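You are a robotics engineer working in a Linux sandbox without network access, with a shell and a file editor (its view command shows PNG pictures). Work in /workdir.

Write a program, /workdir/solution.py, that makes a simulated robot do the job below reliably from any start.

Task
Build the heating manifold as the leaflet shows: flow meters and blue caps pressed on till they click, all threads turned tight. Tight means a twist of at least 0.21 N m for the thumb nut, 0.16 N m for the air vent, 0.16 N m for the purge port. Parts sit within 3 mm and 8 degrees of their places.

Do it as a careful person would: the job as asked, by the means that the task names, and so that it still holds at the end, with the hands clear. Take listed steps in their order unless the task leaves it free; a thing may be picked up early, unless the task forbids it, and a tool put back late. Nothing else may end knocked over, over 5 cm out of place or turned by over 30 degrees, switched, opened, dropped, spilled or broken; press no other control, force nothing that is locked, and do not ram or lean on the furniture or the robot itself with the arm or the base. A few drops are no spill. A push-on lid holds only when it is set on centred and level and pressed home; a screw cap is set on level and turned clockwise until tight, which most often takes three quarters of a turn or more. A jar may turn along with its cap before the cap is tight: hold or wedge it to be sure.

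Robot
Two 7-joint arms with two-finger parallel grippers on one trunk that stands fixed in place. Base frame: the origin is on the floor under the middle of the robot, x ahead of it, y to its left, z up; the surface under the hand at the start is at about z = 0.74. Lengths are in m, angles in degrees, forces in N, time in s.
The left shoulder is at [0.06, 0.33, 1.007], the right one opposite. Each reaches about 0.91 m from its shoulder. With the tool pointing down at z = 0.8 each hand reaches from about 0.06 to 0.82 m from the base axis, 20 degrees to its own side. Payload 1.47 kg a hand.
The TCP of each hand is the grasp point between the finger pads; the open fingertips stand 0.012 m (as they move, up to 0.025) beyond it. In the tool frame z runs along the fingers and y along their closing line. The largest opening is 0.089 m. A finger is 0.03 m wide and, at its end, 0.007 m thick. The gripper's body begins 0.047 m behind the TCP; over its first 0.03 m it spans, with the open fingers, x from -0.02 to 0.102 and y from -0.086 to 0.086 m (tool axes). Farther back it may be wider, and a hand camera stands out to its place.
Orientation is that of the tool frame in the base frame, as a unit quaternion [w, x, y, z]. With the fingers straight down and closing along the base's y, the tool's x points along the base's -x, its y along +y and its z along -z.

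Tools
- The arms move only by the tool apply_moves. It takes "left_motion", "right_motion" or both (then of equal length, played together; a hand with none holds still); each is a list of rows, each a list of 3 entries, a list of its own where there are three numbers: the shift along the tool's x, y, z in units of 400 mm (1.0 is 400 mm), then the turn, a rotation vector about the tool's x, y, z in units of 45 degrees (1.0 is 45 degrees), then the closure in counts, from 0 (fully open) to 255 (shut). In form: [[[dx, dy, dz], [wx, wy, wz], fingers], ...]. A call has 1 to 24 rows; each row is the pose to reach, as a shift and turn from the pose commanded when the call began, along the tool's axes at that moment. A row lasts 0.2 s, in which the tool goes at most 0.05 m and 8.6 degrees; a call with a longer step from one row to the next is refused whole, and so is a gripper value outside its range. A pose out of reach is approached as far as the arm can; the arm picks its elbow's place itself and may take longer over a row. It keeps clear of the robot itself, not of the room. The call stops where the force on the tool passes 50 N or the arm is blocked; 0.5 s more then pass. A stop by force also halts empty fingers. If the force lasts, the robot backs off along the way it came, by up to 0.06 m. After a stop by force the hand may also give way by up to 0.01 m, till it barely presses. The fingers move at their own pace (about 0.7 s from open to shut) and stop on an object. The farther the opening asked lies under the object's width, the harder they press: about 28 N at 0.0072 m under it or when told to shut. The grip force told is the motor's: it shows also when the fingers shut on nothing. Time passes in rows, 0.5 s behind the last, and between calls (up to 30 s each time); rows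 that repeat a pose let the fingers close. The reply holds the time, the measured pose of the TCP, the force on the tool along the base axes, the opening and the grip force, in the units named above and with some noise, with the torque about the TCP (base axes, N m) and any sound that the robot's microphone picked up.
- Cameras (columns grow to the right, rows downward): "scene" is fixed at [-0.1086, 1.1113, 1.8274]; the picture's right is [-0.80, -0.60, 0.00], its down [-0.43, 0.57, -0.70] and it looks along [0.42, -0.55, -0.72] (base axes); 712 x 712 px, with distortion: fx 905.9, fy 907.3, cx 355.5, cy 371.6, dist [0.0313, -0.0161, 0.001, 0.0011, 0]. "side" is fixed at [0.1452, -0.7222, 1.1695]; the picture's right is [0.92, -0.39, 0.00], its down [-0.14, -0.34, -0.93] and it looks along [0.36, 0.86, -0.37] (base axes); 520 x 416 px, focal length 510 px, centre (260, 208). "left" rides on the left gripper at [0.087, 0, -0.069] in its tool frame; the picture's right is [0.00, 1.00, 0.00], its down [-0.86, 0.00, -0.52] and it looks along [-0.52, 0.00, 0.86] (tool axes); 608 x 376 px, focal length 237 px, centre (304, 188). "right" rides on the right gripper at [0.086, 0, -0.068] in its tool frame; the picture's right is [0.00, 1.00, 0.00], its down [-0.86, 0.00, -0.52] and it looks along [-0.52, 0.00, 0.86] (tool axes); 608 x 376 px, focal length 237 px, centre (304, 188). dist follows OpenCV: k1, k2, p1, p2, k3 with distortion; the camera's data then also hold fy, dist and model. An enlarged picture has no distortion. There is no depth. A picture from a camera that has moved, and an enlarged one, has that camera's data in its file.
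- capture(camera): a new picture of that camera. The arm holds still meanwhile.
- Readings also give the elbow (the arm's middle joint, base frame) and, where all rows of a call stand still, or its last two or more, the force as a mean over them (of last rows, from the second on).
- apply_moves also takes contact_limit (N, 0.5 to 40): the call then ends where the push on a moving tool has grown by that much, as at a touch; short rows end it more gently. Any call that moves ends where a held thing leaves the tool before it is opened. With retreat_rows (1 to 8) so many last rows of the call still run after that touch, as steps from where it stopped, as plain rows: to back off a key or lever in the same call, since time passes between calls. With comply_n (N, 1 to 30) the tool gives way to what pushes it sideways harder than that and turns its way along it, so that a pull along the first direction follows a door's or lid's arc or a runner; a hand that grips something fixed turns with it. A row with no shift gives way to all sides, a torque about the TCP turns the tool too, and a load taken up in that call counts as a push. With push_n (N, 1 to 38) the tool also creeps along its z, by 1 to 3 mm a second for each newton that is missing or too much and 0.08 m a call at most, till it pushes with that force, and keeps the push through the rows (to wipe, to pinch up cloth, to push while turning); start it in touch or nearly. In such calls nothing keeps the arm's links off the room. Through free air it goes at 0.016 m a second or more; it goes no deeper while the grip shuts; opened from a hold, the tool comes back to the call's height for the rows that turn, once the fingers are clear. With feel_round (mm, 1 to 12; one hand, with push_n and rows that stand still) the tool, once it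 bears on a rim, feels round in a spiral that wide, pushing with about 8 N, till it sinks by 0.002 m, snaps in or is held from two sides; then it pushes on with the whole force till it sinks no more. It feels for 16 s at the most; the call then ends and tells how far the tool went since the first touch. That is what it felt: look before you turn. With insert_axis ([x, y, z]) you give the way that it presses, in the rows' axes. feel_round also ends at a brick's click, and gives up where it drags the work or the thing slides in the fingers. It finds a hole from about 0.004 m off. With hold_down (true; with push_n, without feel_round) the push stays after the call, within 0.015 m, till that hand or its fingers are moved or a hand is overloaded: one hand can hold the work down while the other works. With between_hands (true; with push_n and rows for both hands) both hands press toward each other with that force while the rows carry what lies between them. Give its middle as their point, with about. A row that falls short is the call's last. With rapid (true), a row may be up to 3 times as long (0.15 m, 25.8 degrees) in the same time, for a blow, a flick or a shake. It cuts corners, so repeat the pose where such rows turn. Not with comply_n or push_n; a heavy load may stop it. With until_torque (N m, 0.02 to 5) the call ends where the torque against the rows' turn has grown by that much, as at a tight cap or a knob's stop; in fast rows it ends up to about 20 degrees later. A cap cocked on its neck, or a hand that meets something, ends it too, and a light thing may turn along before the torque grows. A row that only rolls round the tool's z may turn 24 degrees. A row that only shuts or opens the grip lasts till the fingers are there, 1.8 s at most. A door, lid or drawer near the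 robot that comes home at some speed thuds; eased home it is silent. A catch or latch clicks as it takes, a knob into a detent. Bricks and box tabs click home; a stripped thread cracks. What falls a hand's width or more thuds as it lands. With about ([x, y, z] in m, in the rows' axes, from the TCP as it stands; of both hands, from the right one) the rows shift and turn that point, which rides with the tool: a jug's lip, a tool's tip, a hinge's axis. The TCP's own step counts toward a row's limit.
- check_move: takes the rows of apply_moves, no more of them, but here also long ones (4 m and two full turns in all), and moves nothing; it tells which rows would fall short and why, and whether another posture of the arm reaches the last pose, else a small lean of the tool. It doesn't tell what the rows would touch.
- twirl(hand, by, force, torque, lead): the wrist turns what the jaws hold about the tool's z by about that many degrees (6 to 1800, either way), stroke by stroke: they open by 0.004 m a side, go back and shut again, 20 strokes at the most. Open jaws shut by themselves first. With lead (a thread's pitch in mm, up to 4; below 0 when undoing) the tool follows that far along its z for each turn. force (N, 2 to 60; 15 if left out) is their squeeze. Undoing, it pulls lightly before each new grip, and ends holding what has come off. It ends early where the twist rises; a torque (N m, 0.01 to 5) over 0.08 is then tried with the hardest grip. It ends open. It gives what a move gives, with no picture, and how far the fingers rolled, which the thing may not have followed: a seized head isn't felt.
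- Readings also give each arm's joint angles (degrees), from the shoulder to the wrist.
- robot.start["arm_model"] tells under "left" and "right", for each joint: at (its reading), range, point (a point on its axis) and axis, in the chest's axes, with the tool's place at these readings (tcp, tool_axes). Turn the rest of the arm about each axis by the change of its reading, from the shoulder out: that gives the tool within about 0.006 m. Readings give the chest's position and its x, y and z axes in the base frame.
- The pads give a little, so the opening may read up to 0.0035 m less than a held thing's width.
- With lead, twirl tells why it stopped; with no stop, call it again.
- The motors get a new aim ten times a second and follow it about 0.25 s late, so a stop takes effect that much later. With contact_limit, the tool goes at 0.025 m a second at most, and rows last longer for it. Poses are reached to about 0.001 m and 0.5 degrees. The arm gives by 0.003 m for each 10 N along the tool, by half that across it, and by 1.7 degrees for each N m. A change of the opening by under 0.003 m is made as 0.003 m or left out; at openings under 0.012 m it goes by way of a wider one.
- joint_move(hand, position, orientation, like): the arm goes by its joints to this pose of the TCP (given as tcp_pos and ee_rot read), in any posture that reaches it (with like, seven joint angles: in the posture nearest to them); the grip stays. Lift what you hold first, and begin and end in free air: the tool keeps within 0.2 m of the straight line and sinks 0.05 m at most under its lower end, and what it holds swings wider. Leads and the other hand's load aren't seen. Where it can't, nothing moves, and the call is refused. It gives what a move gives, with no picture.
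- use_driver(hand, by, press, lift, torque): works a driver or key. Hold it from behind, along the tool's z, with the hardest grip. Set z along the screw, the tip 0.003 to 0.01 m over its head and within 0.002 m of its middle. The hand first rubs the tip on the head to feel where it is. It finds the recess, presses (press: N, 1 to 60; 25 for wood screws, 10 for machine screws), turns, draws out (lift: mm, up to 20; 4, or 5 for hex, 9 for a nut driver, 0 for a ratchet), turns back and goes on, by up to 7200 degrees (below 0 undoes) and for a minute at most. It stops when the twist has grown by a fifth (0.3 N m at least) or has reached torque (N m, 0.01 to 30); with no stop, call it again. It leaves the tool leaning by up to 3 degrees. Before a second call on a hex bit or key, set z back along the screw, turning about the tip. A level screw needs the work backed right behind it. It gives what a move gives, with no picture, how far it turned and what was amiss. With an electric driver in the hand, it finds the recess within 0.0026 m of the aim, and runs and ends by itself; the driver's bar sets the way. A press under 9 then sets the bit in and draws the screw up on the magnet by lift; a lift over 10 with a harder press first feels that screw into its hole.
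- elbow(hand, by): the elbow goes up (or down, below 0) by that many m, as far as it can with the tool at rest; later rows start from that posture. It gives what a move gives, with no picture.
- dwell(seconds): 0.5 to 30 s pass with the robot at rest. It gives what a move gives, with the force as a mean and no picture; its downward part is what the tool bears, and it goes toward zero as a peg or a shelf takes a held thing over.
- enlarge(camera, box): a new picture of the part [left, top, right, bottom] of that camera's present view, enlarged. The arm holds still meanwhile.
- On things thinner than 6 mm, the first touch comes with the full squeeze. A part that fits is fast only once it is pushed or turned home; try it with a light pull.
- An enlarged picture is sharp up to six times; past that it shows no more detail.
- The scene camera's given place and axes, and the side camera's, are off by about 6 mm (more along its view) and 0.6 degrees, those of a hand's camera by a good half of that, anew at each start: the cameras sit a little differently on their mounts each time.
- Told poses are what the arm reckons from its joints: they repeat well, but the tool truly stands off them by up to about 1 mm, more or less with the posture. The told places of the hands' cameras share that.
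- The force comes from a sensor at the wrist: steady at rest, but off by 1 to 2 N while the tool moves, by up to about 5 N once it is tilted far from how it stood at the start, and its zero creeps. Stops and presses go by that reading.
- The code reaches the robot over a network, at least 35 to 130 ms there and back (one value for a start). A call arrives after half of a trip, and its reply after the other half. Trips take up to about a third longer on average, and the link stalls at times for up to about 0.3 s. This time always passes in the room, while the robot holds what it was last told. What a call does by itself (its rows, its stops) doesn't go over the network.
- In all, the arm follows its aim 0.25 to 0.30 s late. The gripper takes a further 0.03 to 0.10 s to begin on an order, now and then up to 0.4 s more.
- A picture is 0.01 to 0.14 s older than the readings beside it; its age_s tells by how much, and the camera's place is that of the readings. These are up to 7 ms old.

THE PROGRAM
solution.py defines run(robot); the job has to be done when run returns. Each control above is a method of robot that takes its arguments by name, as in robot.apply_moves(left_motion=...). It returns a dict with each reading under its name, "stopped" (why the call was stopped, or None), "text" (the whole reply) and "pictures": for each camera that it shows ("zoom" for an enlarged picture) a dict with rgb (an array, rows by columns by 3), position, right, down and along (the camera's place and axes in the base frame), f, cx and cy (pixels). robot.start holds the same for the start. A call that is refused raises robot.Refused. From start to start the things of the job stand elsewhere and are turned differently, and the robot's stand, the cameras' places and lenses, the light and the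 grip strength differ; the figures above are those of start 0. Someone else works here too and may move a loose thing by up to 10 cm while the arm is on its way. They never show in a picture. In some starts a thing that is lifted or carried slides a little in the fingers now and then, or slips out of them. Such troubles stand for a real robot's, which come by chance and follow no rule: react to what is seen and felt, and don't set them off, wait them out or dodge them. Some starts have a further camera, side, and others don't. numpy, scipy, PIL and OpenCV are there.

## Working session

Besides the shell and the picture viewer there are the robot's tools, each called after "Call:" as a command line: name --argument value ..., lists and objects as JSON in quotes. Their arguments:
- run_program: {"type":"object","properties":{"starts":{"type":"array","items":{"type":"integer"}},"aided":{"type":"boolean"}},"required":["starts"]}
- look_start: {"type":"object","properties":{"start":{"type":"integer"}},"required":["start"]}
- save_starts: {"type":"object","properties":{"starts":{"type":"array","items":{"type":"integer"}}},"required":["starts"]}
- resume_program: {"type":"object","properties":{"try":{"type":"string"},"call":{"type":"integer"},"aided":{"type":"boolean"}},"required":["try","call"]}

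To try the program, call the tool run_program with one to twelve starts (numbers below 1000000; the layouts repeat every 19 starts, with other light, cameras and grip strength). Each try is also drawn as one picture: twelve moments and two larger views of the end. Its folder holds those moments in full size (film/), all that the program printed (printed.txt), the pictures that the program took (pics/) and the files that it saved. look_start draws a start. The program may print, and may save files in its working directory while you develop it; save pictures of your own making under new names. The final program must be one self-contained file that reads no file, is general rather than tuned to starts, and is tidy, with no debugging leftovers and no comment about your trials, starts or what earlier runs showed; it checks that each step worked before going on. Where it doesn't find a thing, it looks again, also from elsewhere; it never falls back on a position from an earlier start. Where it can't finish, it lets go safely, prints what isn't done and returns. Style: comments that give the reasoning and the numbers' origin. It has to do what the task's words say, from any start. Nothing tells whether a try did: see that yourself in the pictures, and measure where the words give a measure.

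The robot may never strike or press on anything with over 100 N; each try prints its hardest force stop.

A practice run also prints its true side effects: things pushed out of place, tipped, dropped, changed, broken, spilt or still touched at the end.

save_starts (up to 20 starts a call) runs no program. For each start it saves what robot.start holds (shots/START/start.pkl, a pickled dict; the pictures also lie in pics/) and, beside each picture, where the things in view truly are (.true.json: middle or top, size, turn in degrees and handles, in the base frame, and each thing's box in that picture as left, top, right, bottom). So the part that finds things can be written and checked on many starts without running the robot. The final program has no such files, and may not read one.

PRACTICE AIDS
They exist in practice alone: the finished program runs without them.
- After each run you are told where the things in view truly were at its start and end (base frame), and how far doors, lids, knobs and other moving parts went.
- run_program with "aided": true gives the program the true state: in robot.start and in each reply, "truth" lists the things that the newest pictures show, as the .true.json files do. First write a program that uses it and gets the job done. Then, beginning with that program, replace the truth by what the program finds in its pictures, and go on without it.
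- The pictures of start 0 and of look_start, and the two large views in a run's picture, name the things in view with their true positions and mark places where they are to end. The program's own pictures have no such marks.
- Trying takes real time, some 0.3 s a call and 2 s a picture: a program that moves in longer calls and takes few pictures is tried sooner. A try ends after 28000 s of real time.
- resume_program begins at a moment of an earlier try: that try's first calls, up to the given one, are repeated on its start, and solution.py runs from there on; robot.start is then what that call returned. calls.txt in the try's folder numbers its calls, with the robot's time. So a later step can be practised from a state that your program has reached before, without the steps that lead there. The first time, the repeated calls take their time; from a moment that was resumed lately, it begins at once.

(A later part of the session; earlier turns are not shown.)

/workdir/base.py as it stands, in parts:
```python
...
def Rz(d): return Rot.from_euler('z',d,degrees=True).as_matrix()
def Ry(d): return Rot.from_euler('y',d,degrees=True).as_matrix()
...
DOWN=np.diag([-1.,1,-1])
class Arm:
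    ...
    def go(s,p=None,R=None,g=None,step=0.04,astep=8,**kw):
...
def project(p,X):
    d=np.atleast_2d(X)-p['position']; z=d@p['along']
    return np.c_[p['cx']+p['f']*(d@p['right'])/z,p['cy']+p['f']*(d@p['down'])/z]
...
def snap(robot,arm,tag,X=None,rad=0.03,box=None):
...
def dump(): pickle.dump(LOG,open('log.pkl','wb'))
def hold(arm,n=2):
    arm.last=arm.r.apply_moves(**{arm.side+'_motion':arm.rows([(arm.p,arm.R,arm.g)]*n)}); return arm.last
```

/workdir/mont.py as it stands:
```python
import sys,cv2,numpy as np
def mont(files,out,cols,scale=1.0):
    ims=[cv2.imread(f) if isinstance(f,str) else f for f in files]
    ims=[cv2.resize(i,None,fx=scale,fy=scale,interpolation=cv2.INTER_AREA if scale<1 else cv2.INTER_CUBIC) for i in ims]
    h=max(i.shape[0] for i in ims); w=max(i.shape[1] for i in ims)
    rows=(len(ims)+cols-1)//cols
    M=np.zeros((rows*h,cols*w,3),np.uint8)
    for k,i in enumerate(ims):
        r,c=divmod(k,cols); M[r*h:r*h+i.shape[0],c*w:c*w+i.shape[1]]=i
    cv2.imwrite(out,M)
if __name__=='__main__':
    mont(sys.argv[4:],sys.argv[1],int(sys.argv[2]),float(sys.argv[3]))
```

```bash
cd /workdir; cat runs/004_start0/printed.txt | cut -c1-1500; ls runs/004_start0
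```

```text
{'stopped': None, 'text': "left hand would fall short: row 3, 4 (row 3: the arm would meet the robot's body; short by 0.0 m and 45.0 degrees; no clear posture reaches the last pose from here)", 'left hand would fall short': "row 3, 4 (row 3: the arm would meet the robot's body; short by 0.0 m and 45.0 degrees; no clear posture reaches the last pose from here)", 'pictures': {}}
0 0 [0.4057 0.273  0.9005] [0.4062, 0.273, 0.9007] [33.5, -19.5, -23.6, 146.6, -9.8, 51.9, -162.8] 3.6 None [50.0, -360.0]
45 10 [0.4491 0.2701 0.8665] [0.4493, 0.2699, 0.8662] [32.2, -1.7, -27.0, 135.7, 8.8, 52.4, -135.8] 7.6 None [40.0, -310.0]
90 0 [0.452  0.2388 0.8805] [0.4524, 0.2382, 0.8806] [32.0, -5.8, -18.7, 138.4, -2.3, 47.3, -75.3] 11.6 None [100.0, -250.0]
135 15 [0.4506 0.2744 0.8805] [0.4506, 0.2741, 0.8807] [23.3, -14.6, -18.9, 151.0, 9.7, 31.7, -48.5] 15.6 None [180.0, -240.0]
180 0 [0.4862 0.273  0.8805] [0.4864, 0.2724, 0.8804] [19.5, -0.7, -11.8, 133.0, 0.0, 47.7, 7.5] 19.6 None [180.0, -160.0]
225 10 [0.4549 0.2759 0.8665] [0.4552, 0.2761, 0.8667] [14.6, -8.1, -3.7, 145.5, -14.5, 37.6, 67.0] 23.6 None [250.0, -110.0]
270 0 [0.452  0.3072 0.8805] [0.4525, 0.3071, 0.8801] [9.7, -7.4, -6.3, 140.5, -1.0, 47.0, 93.9] 27.6 None [270.0, -80.0]
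180 31 [0.4141 0.273  0.8958] [0.414, 0.2726, 0.8952] [20.7, -31.9, -18.8, 169.1, -49.2, 14.3, 47.2] 32.8 None [240.0, -210.0]
90 31 [0.452  0.3109 0.8958] [0.4523, 0.3107, 0.8954] [78.5, -61.5, -82.7, 136.5, -34.6, 59.9, -68.9] 37.7 None [130.0, -290.0]
0 31 [0.4899 0.273  0.8958] [0.4902, 0.2722, 0.896] [129.0, -65.1, -92.6, 94.5, -43.9, 108.6, -135.2] 42.7 None [50.0, -340.0]
0 0.0889 0.0 48.5
100 0.054 0.0 51.4
170 0.03 0.0 54.2
220 0.0122 0.1 56.9
255 0.0 22.6 59.6
calls.txt
film
film.png
log.pkl
pics
printed.txt
solution.py
```

```bash
cd /workdir; python3 - <<'E'
import pickle
from mont import *
L=pickle.load(open('runs/004_start0/log.pkl','rb'))
ims=[l['pic']['rgb'][:,:,::-1] for l in L]
mont([ims[i] for i in (0,1,2,6,7,8,12,13,14,21,22,23)],'v/a.png',3,0.95)
mont([ims[i] for i in (30,31,33,35,37,39)],'v/b.png',3,0.95)
E
```

```text
(no output)
```

View /workdir/v/a.png

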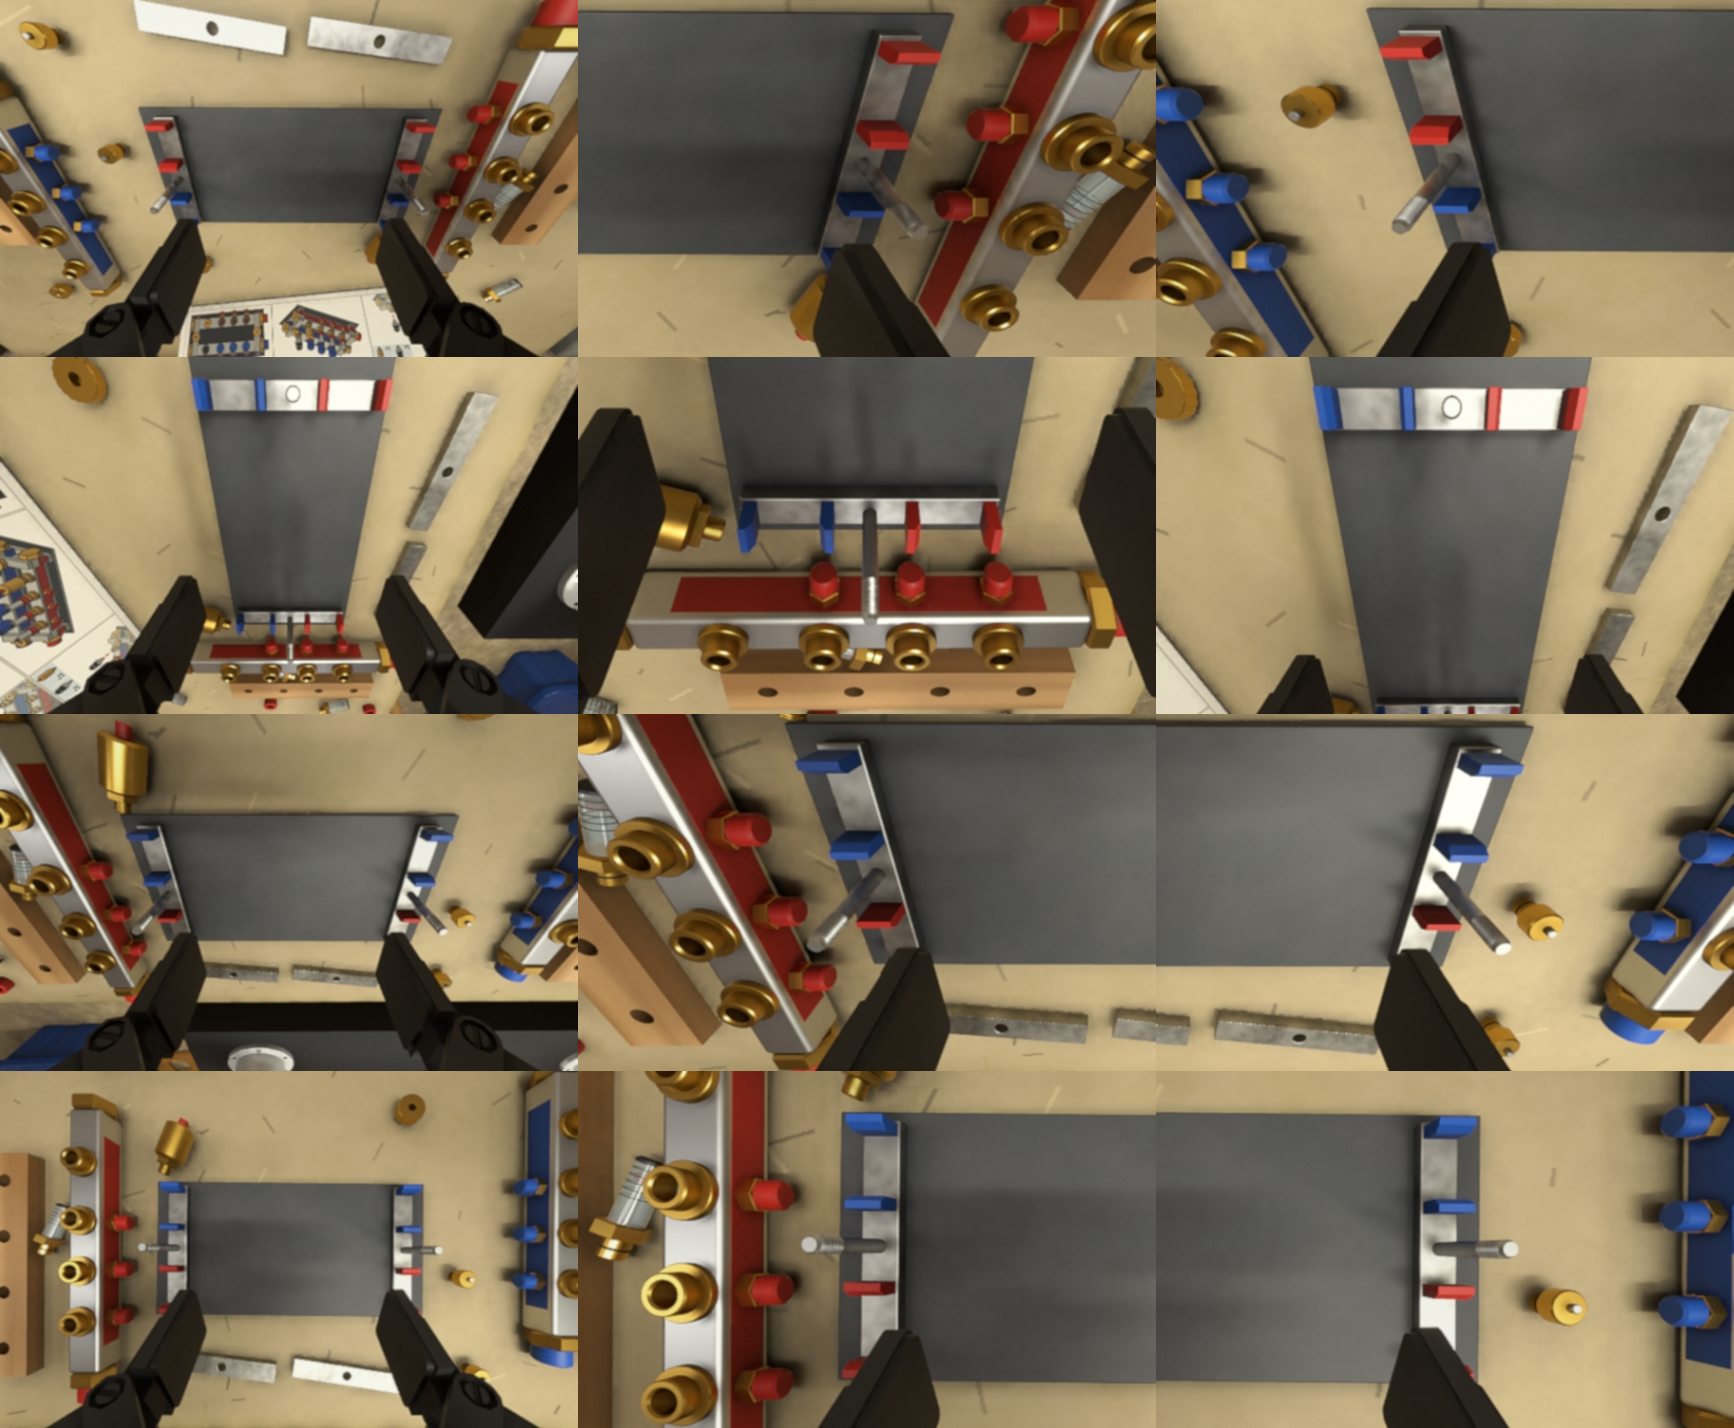

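View /workdir/v/b.png

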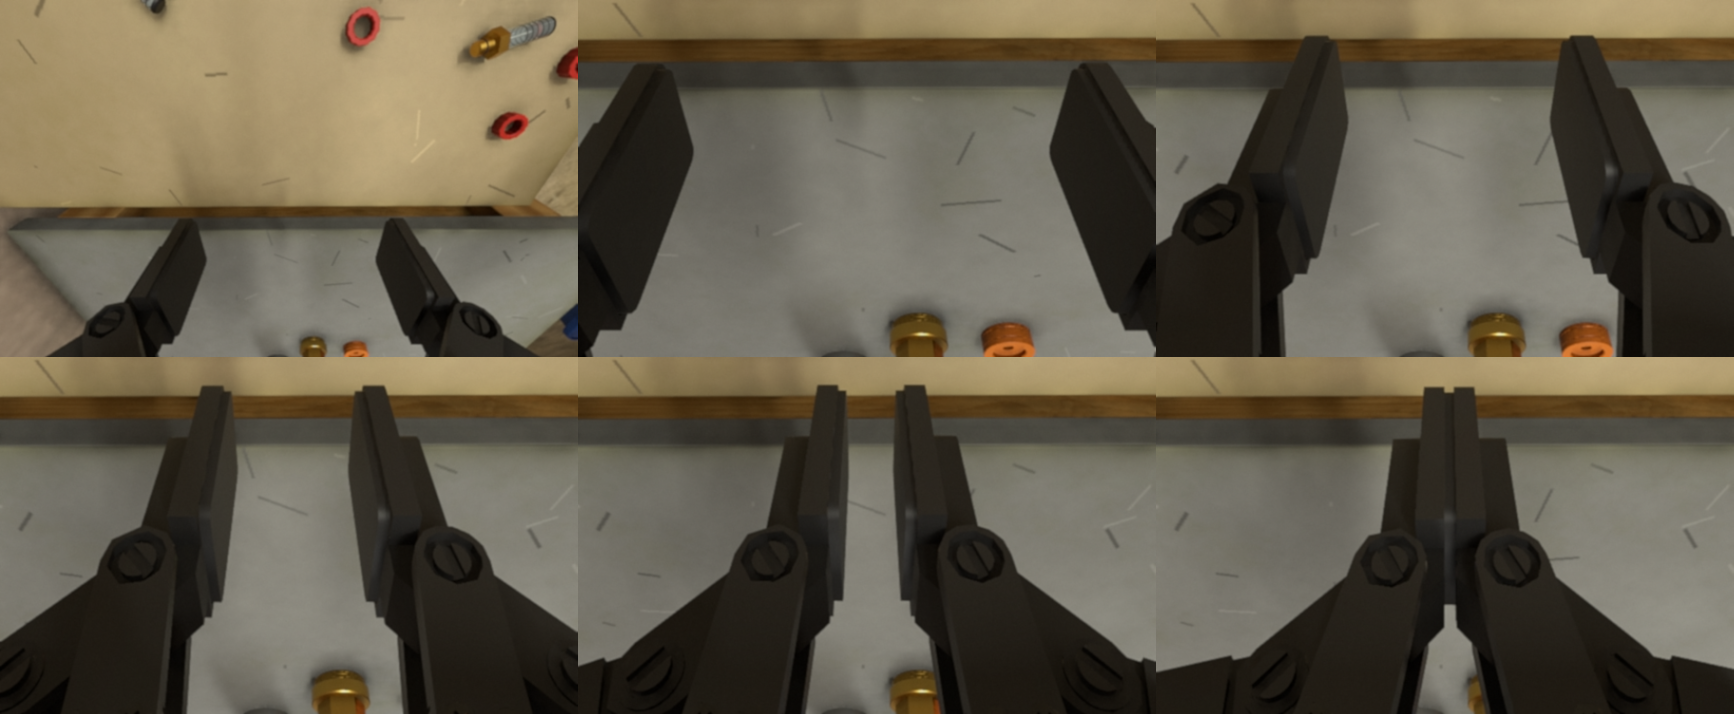

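```bash
cd /workdir; cat > fit0.py <<'E'
# offline measuring tools
import numpy as np, cv2, pickle
from scipy.spatial import ConvexHull
from scipy.optimize import least_squares
from scipy.ndimage import map_coordinates, gaussian_filter1d
from base import *
np.set_printoptions(precision=4,suppress=True,linewidth=200)
def cam(p,cal=None):
    A=np.c_[p['right'],p['down'],p['along']]
    u,_,vt=np.linalg.svd(A); A=u@vt
    c=np.array(p['position'],float)
    if cal is not None:
        c=c+A@cal[:3]; A=A@Rot.from_rotvec(cal[3:6]).as_matrix()
    return dict(position=c,right=A[:,0],down=A[:,1],along=A[:,2],A=A,f=p['f'],cx=p['cx']-OFF,cy=p['cy']-OFF,rgb=p['rgb'])
OFF=0.5
def back(c,uv,z):
    uv=np.atleast_2d(uv); d=np.c_[(uv[:,0]-c['cx'])/c['f'],(uv[:,1]-c['cy'])/c['f'],np.ones(len(uv))]@c['A'].T
    return c['position']+d*((z-c['position'][2])/d[:,2])[:,None]
def ortho(c,O,U,V,ur,vr,res=1e-4,grid=0.005):
    us=np.arange(ur[0],ur[1],res); vs=np.arange(vr[1],vr[0],-res)
    X=np.array(O)+us[None,:,None]*np.array(U)+vs[:,None,None]*np.array(V)
    uv=project(c,X.reshape(-1,3)).reshape(len(vs),len(us),2).astype(np.float32)
    im=cv2.remap(np.ascontiguousarray(c['rgb'][:,:,::-1]),uv[...,0],uv[...,1],cv2.INTER_CUBIC)
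    if grid:
        o=im.copy()
        for k in range(int(np.ceil(ur[0]/grid)),int(ur[1]/grid)+1):
            x=int(round((k*grid-ur[0])/res)); cv2.line(o,(x,0),(x,len(vs)),(0,255,0),1)
            if k%2==0: cv2.putText(im,str(round(k*grid*1000)),(x+1,10),0,0.35,(255,0,255));cv2.putText(o,str(round(k*grid*1000)),(x+1,10),0,0.35,(255,0,255))
        for k in range(int(np.ceil(vr[0]/grid)),int(vr[1]/grid)+1):
            y=int(round((vr[1]-k*grid)/res)); cv2.line(o,(0,y),(len(us),y),(0,255,0),1)
            if k%2==0: cv2.putText(im,str(round(k*grid*1000)),(0,y-1),0,0.35,(255,0,255));cv2.putText(o,str(round(k*grid*1000)),(0,y-1),0,0.35,(255,0,255))
        im=cv2.addWeighted(im,0.7,o,0.3,0)
    return im
E
cat > t1.py <<'E'
from fit0 import *
L=[l for l in pickle.load(open('runs/004_start0/log.pkl','rb')) if l['tag'] in('plate','rail')]
# SIFT matches on the table plane between rectified views
sift=cv2.SIFT_create(contrastThreshold=0.008)
F=[]
for l in L:
    c=cam(l['pic']); res=0.0006
    im=ortho(c,[0,0,0.74],[1,0,0],[0,1,0],(0.2,0.75),(-0.05,0.6),res,0)
    g=cv2.cvtColor(im,cv2.COLOR_BGR2GRAY)
    f=im.astype(float)+1; a=np.log(f[...,2]/f[...,1]); b=np.log(f[...,0]/f[...,1])
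    m=((abs(a-0.12)<0.07)&(abs(b+0.33)<0.12)&(g>90)).astype(np.uint8)
    m=cv2.erode(m,np.ones((21,21),np.uint8))
    k,d=sift.detectAndCompute(g,m)
    X=np.array([[0.2+p.pt[0]*res,0.6-p.pt[1]*res,0.74] for p in k]).reshape(-1,3)
    F.append((X,d,project(c,X) if len(X) else None,np.array([p.size for p in k])))
M=[]
for i in range(len(L)):
  for j in range(i):
    if i//3==j//3 or len(F[i][0])<2 or len(F[j][0])<2: continue
    D=np.linalg.norm(F[i][1][:,None]-F[j][1][None],axis=2)+1e4*(np.linalg.norm(F[i][0][:,None]-F[j][0][None],axis=2)>0.015)
    for a in range(len(D)):
        b=D[a].argmin()
        if D[a,b]<170 and D[:,b].argmin()==a and F[i][3][a]<12: M.append((i,j,F[i][2][a],F[j][2][b]))
print(len(M))
I=np.array([m[0] for m in M]);J=np.array([m[1] for m in M]);UI=np.array([m[2] for m in M]);UJ=np.array([m[3] for m in M])
def res(x):
    r=np.zeros((len(M),2))
    for k,l in enumerate(L):
        c=cam(l['pic'],x[:6])
        if (I==k).any(): r[I==k]+=back(c,UI[I==k],0.74+x[6])[:,:2]
        if (J==k).any(): r[J==k]-=back(c,UJ[J==k],0.74+x[6])[:,:2]
    return r.ravel()*1000
x=least_squares(res,np.zeros(7),loss='soft_l1',f_scale=1,x_scale=0.001).x
x=least_squares(res,x,loss='cauchy',f_scale=0.4,x_scale=0.001).x
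print(x[:3]*1000,np.degrees(x[3:6]),x[6]*1000,np.median(abs(res(x))),np.median(abs(res(x*0))))
x=least_squares(lambda y:res(np.r_[y,0]),x[:6],loss='cauchy',f_scale=0.4,x_scale=0.001).x
print(x[:3]*1000,np.degrees(x[3:6]),np.median(abs(res(np.r_[x,0]))))
np.save('cal0.npy',x)
E
python3 t1.py
```

```text
1190
[-0.8477  1.0348 -1.6083] [-0.1649 -0.0941 -0.0522] -1.1786924433827581 0.42456813324004417 2.6613281250000287
[-0.9525  1.4611  0.2421] [-0.1485 -0.0741 -0.0615] 0.4425743003395599
```

```bash
cd /workdir; cat > t2.py <<'E'
from fit0 import *
from mont import mont
L=[l for l in pickle.load(open('runs/004_start0/log.pkl','rb'))]
cal=np.array([-0.85e-3,1.03e-3,-1.6e-3,*np.radians([-0.165,-0.094,-0.052])])
dz=-0.0012
ims=[]
# rail seen from inside the plate, on the vertical plane through the stud
c=cam(L[7]['pic'],cal); ims.append(ortho(c,[0.452,0.273+0.125,0.74+dz],[1,0,0],[0,0,1],(-0.085,0.085),(-0.01,0.085),2e-4))
c=cam(L[8]['pic'],cal); ims.append(ortho(c,[0.452,0.273,0.756+dz],[1,0,0],[0,1,0],(-0.085,0.085),(-0.16,-0.065),2e-4))
c=cam(L[22]['pic'],cal); ims.append(ortho(c,[0.452,0.273,0.744+dz],[0,1,0],[-1,0,0],(0.07,0.24),(-0.085,0.01),2e-4))
c=cam(L[22]['pic'],cal); ims.append(ortho(c,[0.451,0.473,0.788+dz],[1,0,0],[0,1,0],(-0.085,0.085),(-0.045,0.05),2e-4))
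mont(ims,'v/a.png',2)
E
python3 t2.py
```

```text
(no output)
```

View /workdir/v/a.png

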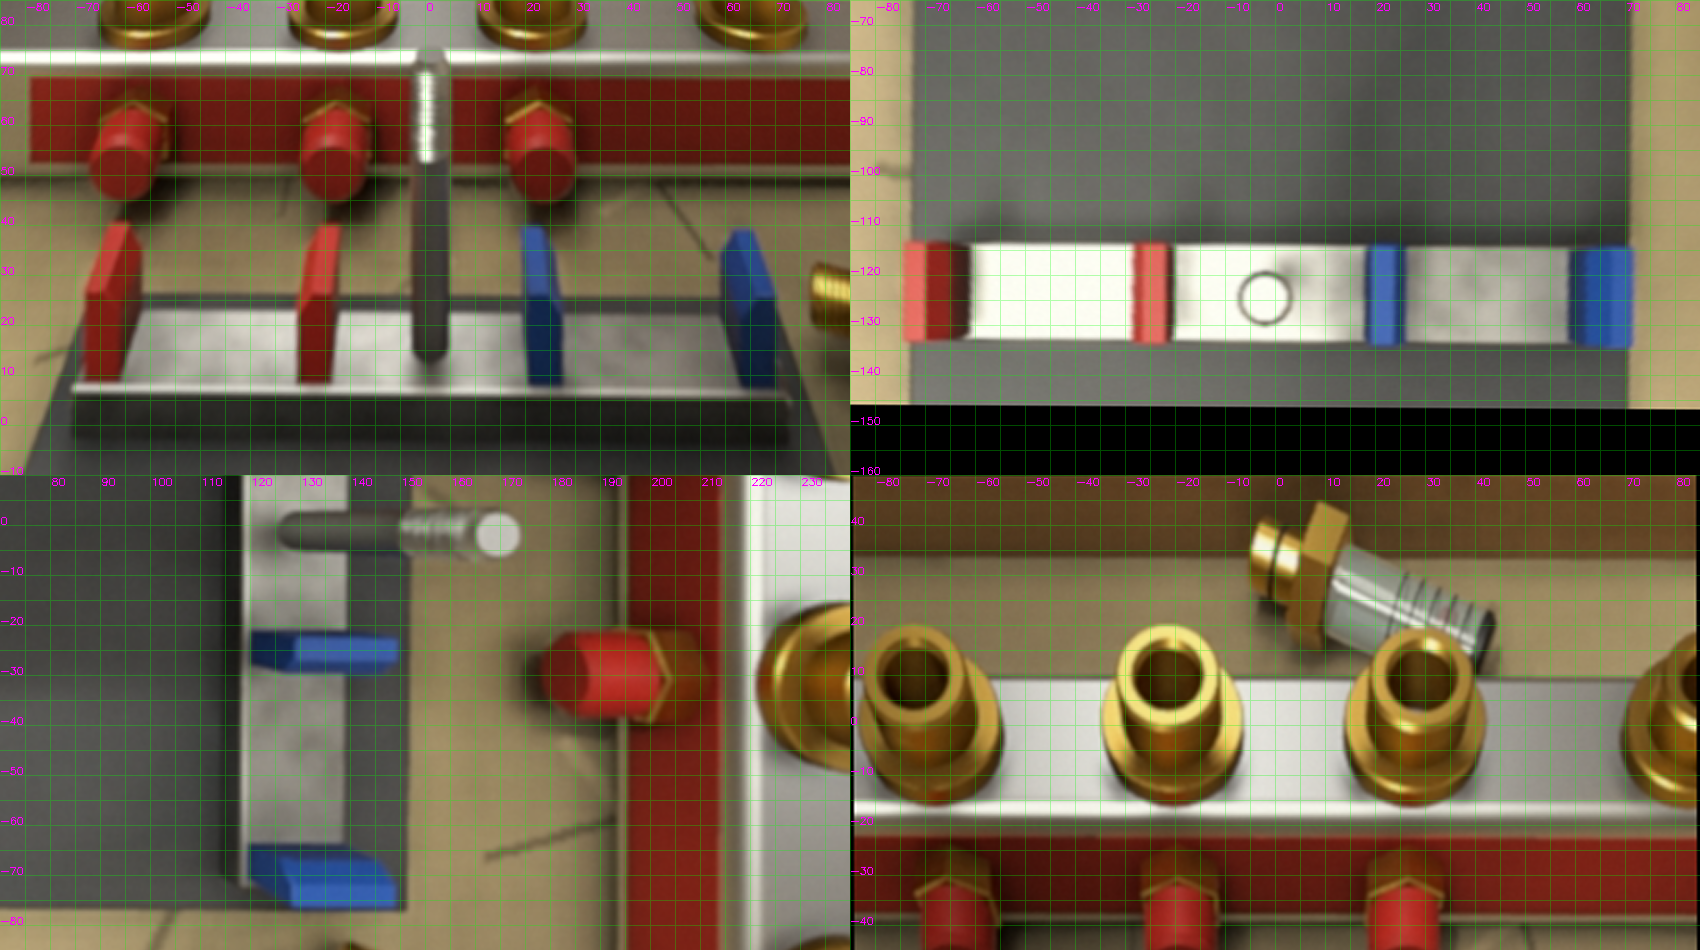

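```bash
cd /workdir; cat base.py > solution.py; cat >> solution.py <<'E'
def look(robot,A,tag,X,yaw,tilt,elev,dist,rad,safe=0.92):
    R=Rz(yaw)@Ry(tilt)@DOWN
    d=Rz(yaw)@np.array([np.cos(np.radians(elev)),0,-np.sin(np.radians(elev))])
    p=np.array(X)-d*dist-R@[0.0866,0,-0.0695]
    if np.linalg.norm(p[:2]-A.p[:2])>0.12 or abs(yaw-getattr(A,'yaw',0))>1:
        A.go([*A.p[:2],safe])
        for k,y in enumerate(np.linspace(getattr(A,'yaw',0),yaw,3)[1:]): A.go([*p[:2],safe],Rz(y)@Ry(tilt)@DOWN)
    A.yaw=yaw
    A.go(p,R); r=hold(A)
    print(tag,np.round(p,3),r[A.side+'_tcp_pos'],r[A.side+'_joint angles'],r['stopped'])
    snap(robot,A,tag,np.array(X),rad)
    T=robot.enlarge(camera=A.side,box=[200,20,400,200])['truth'] if tag in('vent','purge') else None
    if T: print(T)
def run(robot):
    L=Arm(robot,'left'); Rr=Arm(robot,'right')
    for tag,X,yaw,rad in [('cap',[0.464,-0.289,0.756],0,0.03),('purge',[0.575,-0.245,0.752],0,0.04),('insert',[0.298,-0.233,0.754],0,0.025)]:
        look(robot,Rr,tag,X,yaw,0,88,0.12,rad); look(robot,Rr,tag,X,yaw,-15,35,0.17,rad)
    Rr.go([0.35,-0.3,1.0],DOWN)
    for tag,X,yaw,rad in [('nut',[0.607,0.14,0.747],0,0.025),('insert',[0.421,0.087,0.754],0,0.025),('vent',[0.565,0.39,0.755],45,0.04),('meter',[0.369,0.663,0.749],90,0.035),('ring',[0.491,0.655,0.746],180,0.025),('strap',[0.312,0.21,0.745],180,0.045)]:
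        look(robot,L,tag,X,yaw,0,88,0.13 if tag in('nut','meter','ring','strap') else 0.17,rad)
        if tag in('nut','ring','meter'): look(robot,L,tag,X,yaw,-10,40,0.17,rad)
    for X in ([0.33,0.483,0.77],[0.45,0.483,0.77],[0.57,0.483,0.77]):
        look(robot,L,'bar',X,90,0,88,0.13,0.05); look(robot,L,'bar',X,90,-25,22,0.2,0.05)
    look(robot,L,'block',[0.45,0.58,0.76],90,0,88,0.16,0.08)
    look(robot,L,'block',[0.45,0.58,0.76],270,-10,40,0.2,0.08)
    dump()
E
```

```text
(no output)
```

Call:
run_program --starts '[0]' --aided true

```text
start 0: the program ran to its end; ended at 155 s after 130 calls; force stops 0; side effects: none; picture: runs/005_start0/film.png
truly, at the start (base frame, m): back plate middle [0.452, 0.273, 0.777], turned -90.0 degrees; supply bar middle [0.451, 0.473, 0.764], turned 0.0 degrees; return bar middle [0.49, 0.0, 0.764], turned -1.0 degrees; clamp strap middle [0.322, 0.348, 0.745], turned -7.0 degrees; clamp strap middle [0.312, 0.21, 0.745], turned -9.0 degrees; lock ring middle [0.297, 0.681, 0.746], turned 53.0 degrees; valve insert middle [0.298, -0.233, 0.754], turned 32.0 degrees; lock ring middle [0.33, 0.738, 0.746], turned 57.0 degrees; valve insert middle [0.317, 0.072, 0.754], turned 54.0 degrees; lock ring middle [0.491, 0.655, 0.746], turned -175.0 degrees; valve insert middle [0.421, 0.087, 0.754], turned 44.0 degrees; thumb nut middle [0.607, 0.14, 0.747], turned 133.0 degrees; thumb nut middle [0.673, -0.105, 0.747], turned 84.0 degrees; flow meter middle [0.672, 0.62, 0.749], turned 134.0 degrees; valve cap middle [0.464, -0.289, 0.756], turned 177.0 degrees; flow meter middle [0.369, 0.663, 0.749], turned -164.0 degrees
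truly, at the end (base frame, m): back plate middle [0.452, 0.273, 0.777], turned -90.0 degrees; supply bar middle [0.451, 0.473, 0.764], turned 0.0 degrees; return bar middle [0.49, 0.0, 0.764], turned -1.0 degrees; clamp strap middle [0.322, 0.348, 0.745], turned -7.0 degrees; clamp strap middle [0.312, 0.21, 0.745], turned -9.0 degrees; lock ring middle [0.297, 0.681, 0.746], turned 53.0 degrees; valve insert middle [0.298, -0.233, 0.754], turned 32.0 degrees; lock ring middle [0.33, 0.738, 0.746], turned 57.0 degrees; valve insert middle [0.317, 0.072, 0.754], turned 54.0 degrees; lock ring middle [0.491, 0.655, 0.746], turned -175.0 degrees; valve insert middle [0.421, 0.087, 0.754], turned 44.0 degrees; thumb nut middle [0.607, 0.14, 0.747], turned 133.0 degrees; thumb nut middle [0.673, -0.105, 0.747], turned 84.0 degrees; flow meter middle [0.672, 0.62, 0.749], turned 134.0 degrees; valve cap middle [0.464, -0.289, 0.756], turned 177.0 degrees; flow meter middle [0.369, 0.663, 0.749], turned -164.0 degrees
0, 'tilt': 0, 'foot_top_z': [0.74, 0.752]}, {'name': 'valve insert', 'centre': [0.317, 0.072, 0.754], 'size': [0.019, 0.019, 0.028], 'yaw': 54.0, 'tilt': 0, 'foot_top_z': [0.74, 0.768]}, {'name': 'lock ring', 'centre': [0.491, 0.655, 0.746], 'size': [0.026, 0.026, 0.012], 'yaw': -175.0, 'tilt': 0, 'foot_top_z': [0.74, 0.752]}, {'name': 'valve insert', 'centre': [0.421, 0.087, 0.754], 'size': [0.019, 0.019, 0.028], 'yaw': 44.0, 'tilt': 0, 'foot_top_z': [0.74, 0.768]}, {'name': 'thumb nut', 'centre': [0.607, 0.14, 0.747], 'size': [0.03, 0.03, 0.014], 'yaw': 133.0, 'tilt': 0, 'foot_top_z': [0.74, 0.754]}, {'name': 'thumb nut', 'centre': [0.673, -0.105, 0.747], 'size': [0.03, 0.03, 0.014], 'yaw': 84.0, 'tilt': 0, 'foot_top_z': [0.74, 0.754]}, {'name': 'flow meter',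 'centre': [0.672, 0.62, 0.749], 'size': [0.02, 0.024, 0.058], 'yaw': 134.0, 'tilt': 94, 'foot_top_z': [0.737, 0.762]}, {'name': 'valve cap', 'centre': [0.464, -0.289, 0.756], 'size': [0.03, 0.03, 0.031], 'yaw': 177.0, 'tilt': 0, 'foot_top_z': [0.74, 0.771]}, {'name': 'flow meter', 'centre': [0.369, 0.663, 0.749], 'size': [0.02, 0.024, 0.058], 'yaw': -164.0, 'tilt': 94, 'foot_top_z': [0.737, 0.762]}]
meter [0.369 0.745 0.809] [0.3701, 0.7452, 0.8084] [-18.3, 26.9, -37.2, 115.9, 23.1, 44.5, -159.5] None
meter [0.369 0.63  0.805] [0.3696, 0.6294, 0.8046] [10.2, 9.6, -51.1, 142.9, -0.1, 24.5, -130.0] None
ring [0.409 0.655 0.806] [0.4095, 0.6545, 0.8059] [7.6, 24.8, -51.6, 125.3, 29.2, 42.4, -63.7] None
ring [0.524 0.655 0.802] [0.5242, 0.6542, 0.801] [1.2, 45.2, -43.8, 92.7, 26.6, 63.3, -49.9] None
strap [0.23  0.21  0.805] [0.23, 0.21, 0.805] [39.5, -39.8, -6.8, 180.0, -6.7, 39.7, 39.3] None
bar [0.33  0.565 0.83 ] [0.3303, 0.5645, 0.8301] [44.3, -63.0, -81.2, 144.3, -66.8, 73.1, -82.8] None
bar [0.33  0.405 0.819] [0.3304, 0.4053, 0.8185] [53.2, -32.5, -55.9, 162.8, -63.7, 60.5, -42.5] None
bar [0.45  0.565 0.83 ] [0.4506, 0.5646, 0.8297] [73.2, -49.5, -96.3, 125.8, -57.6, 63.4, -81.2] None
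bar [0.45  0.405 0.819] [0.4508, 0.4051, 0.8185] [101.1, -16.8, -100.8, 140.6, -56.3, 52.5, -48.3] None
bar [0.57  0.565 0.83 ] [0.5703, 0.5643, 0.83] [102.8, -49.8, -113.7, 101.7, -50.7, 64.4, -83.7] None
bar [0.57  0.405 0.819] [0.5698, 0.4049, 0.8185] [128.2, -38.3, -119.4, 113.7, -65.1, 68.5, -47.8] None
block [0.45  0.661 0.85 ] [0.4508, 0.6606, 0.8499] [76.2, -44.1, -105.7, 113.2, -48.7, 62.9, -97.7] None
block [0.45  0.636 0.835] [0.4507, 0.6357, 0.8344] [96.3, -27.2, -133.2, 113.6, -14.5, 54.7, 59.9] None
```

```bash
cd /workdir; python3 - <<'E'
import pickle
from mont import *
L=pickle.load(open('runs/005_start0/log.pkl','rb'))
print([l['tag'] for l in L])
ims=[l['pic']['rgb'][:,:,::-1] for l in L]
mont(ims[:15],'v/a.png',3,0.9)
mont(ims[15:],'v/b.png',3,0.9)
E
```

```text
['cap', 'cap', 'purge', 'purge', 'insert', 'insert', 'nut', 'nut', 'insert', 'vent', 'meter', 'meter', 'ring', 'ring', 'strap', 'bar', 'bar', 'bar', 'bar', 'bar', 'bar', 'block', 'block']
```

View /workdir/v/a.png

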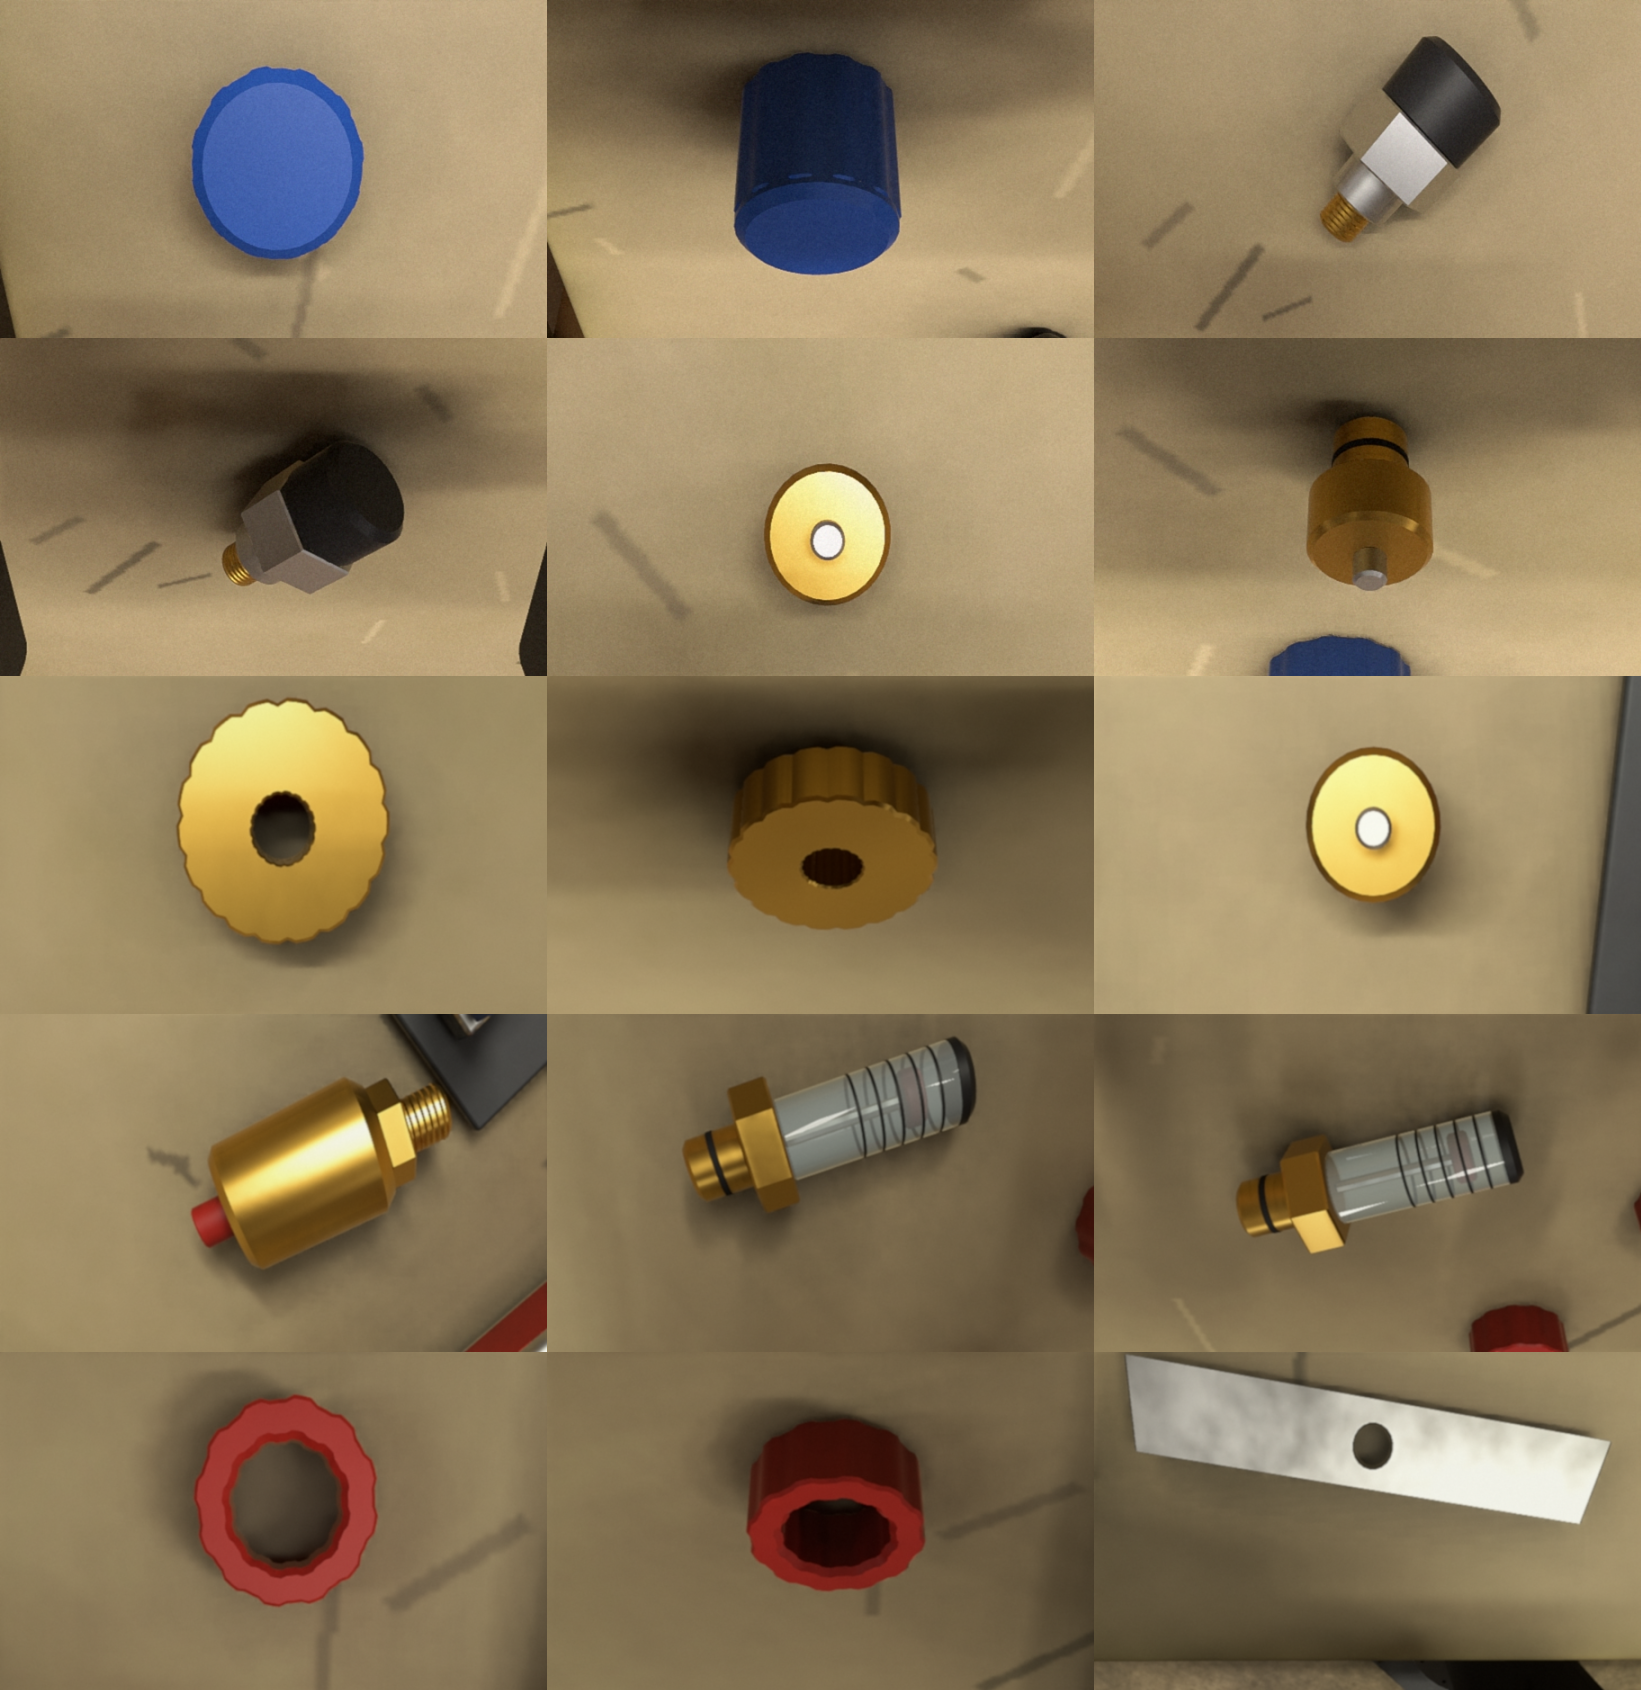

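View /workdir/v/b.png

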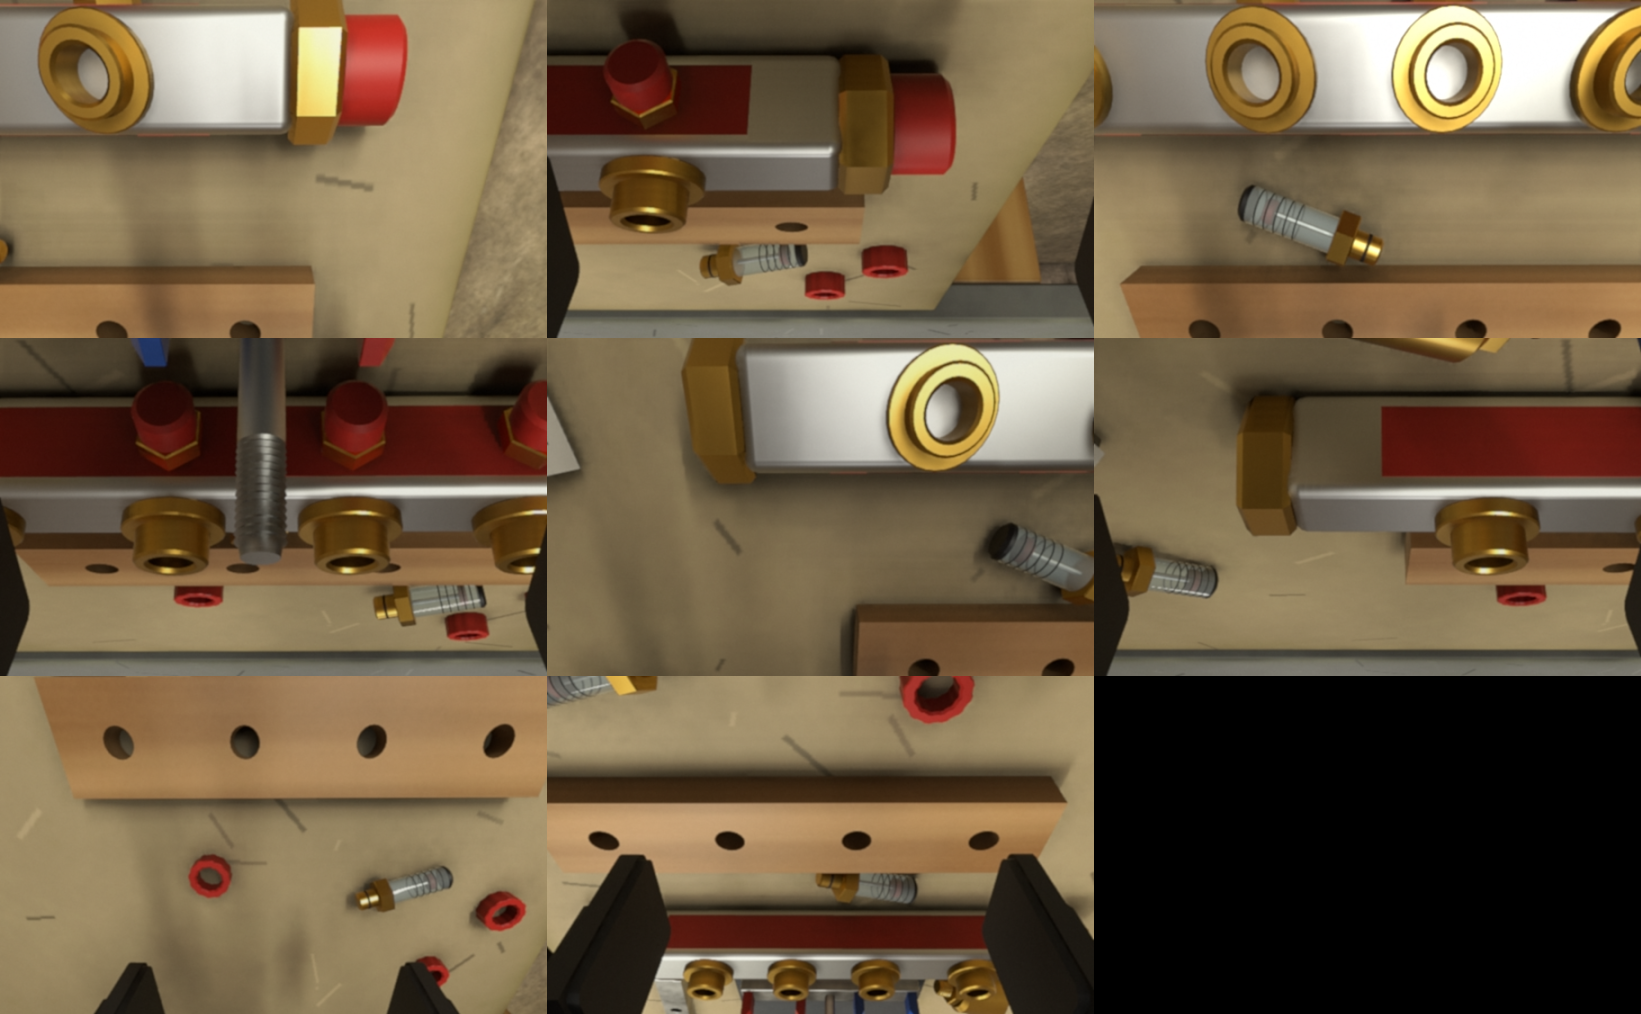

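```bash
cd /workdir; cat > t2.py <<'E'
from fit0 import *
from mont import mont
L=[l for l in pickle.load(open('runs/005_start0/log.pkl','rb'))]
cal=np.array([-0.85e-3,1.03e-3,-1.6e-3,*np.radians([-0.165,-0.094,-0.052])])
dz=-0.0012
ims=[]
def lying(i,a,b,za,zb,cal,span=(-0.005,0.075)):
    c=cam(L[i]['pic'],cal); A=back(c,np.array(a)/0.9,0.74+dz+za)[0]; B=back(c,np.array(b)/0.9,0.74+dz+zb)[0]
    U=(B-A)/np.linalg.norm(B-A); V=np.cross([0,0,1],U); V/=np.linalg.norm(V); print(A,B,np.linalg.norm(B-A))
    ims.append(ortho(c,A,U,V,span,(-0.02,0.02),1e-4))
lying(2,(1333-1094,232),(1467-1094,70),0.014,0.014,None)
lying(9,(445,1112-1014),(198,1230-1014),0.015,0.015,cal)
lying(10,(690-547,1172-1014),(970-547,1078-1014),0.011,0.0075,cal)
def upright(i,top,h,cal,j=None):
    c=cam(L[i]['pic'],cal); A=back(c,np.array(top)/0.9,0.74+dz+h)[0]; print(A)
    c=cam(L[j]['pic'],cal); ims.append(ortho(c,A-[0,0,h],c['right'],[0,0,1],(-0.02,0.02),(-0.008,0.032),1e-4))
    c=cam(L[i]['pic'],cal); ims[-1]=np.hstack([ims[-1],ortho(c,A,[1,0,0],[0,1,0],(-0.02,0.02),(-0.02,0.02),1e-4)])
upright(4,(828-547,540-338),0.028,None,5)
upright(12,(287,1500-1352),0.012,cal,13)
upright(6,(283,828-676),0.014,cal,7)
c=cam(L[15]['pic'],cal); ims.append(ortho(c,[0.451,0.484,0.756+dz],[1,0,0],[0,1,0],(-0.17,-0.05),(-0.03,0.03),1.5e-4))
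c=cam(L[16]['pic'],cal); ims.append(ortho(c,[0.451,0.484,0.74+dz],[1,0,0],[0,0,1],(-0.17,-0.05),(-0.005,0.055),1.5e-4))
mont(ims,'v/a.png',2)
E
python3 t2.py
```

```text
[ 0.6053 -0.2547  0.7528] [ 0.5689 -0.2232  0.7528] 0.048080193080664475
[0.5318 0.4109 0.7538] [0.5913 0.3868 0.7538] 0.06428455531105719
[0.3984 0.6694 0.7498] [0.3401 0.6528 0.7463] 0.060757970379547
[ 0.3026 -0.2322  0.7668]
[0.4937 0.6544 0.7508]
[0.6052 0.1399 0.7528]
```

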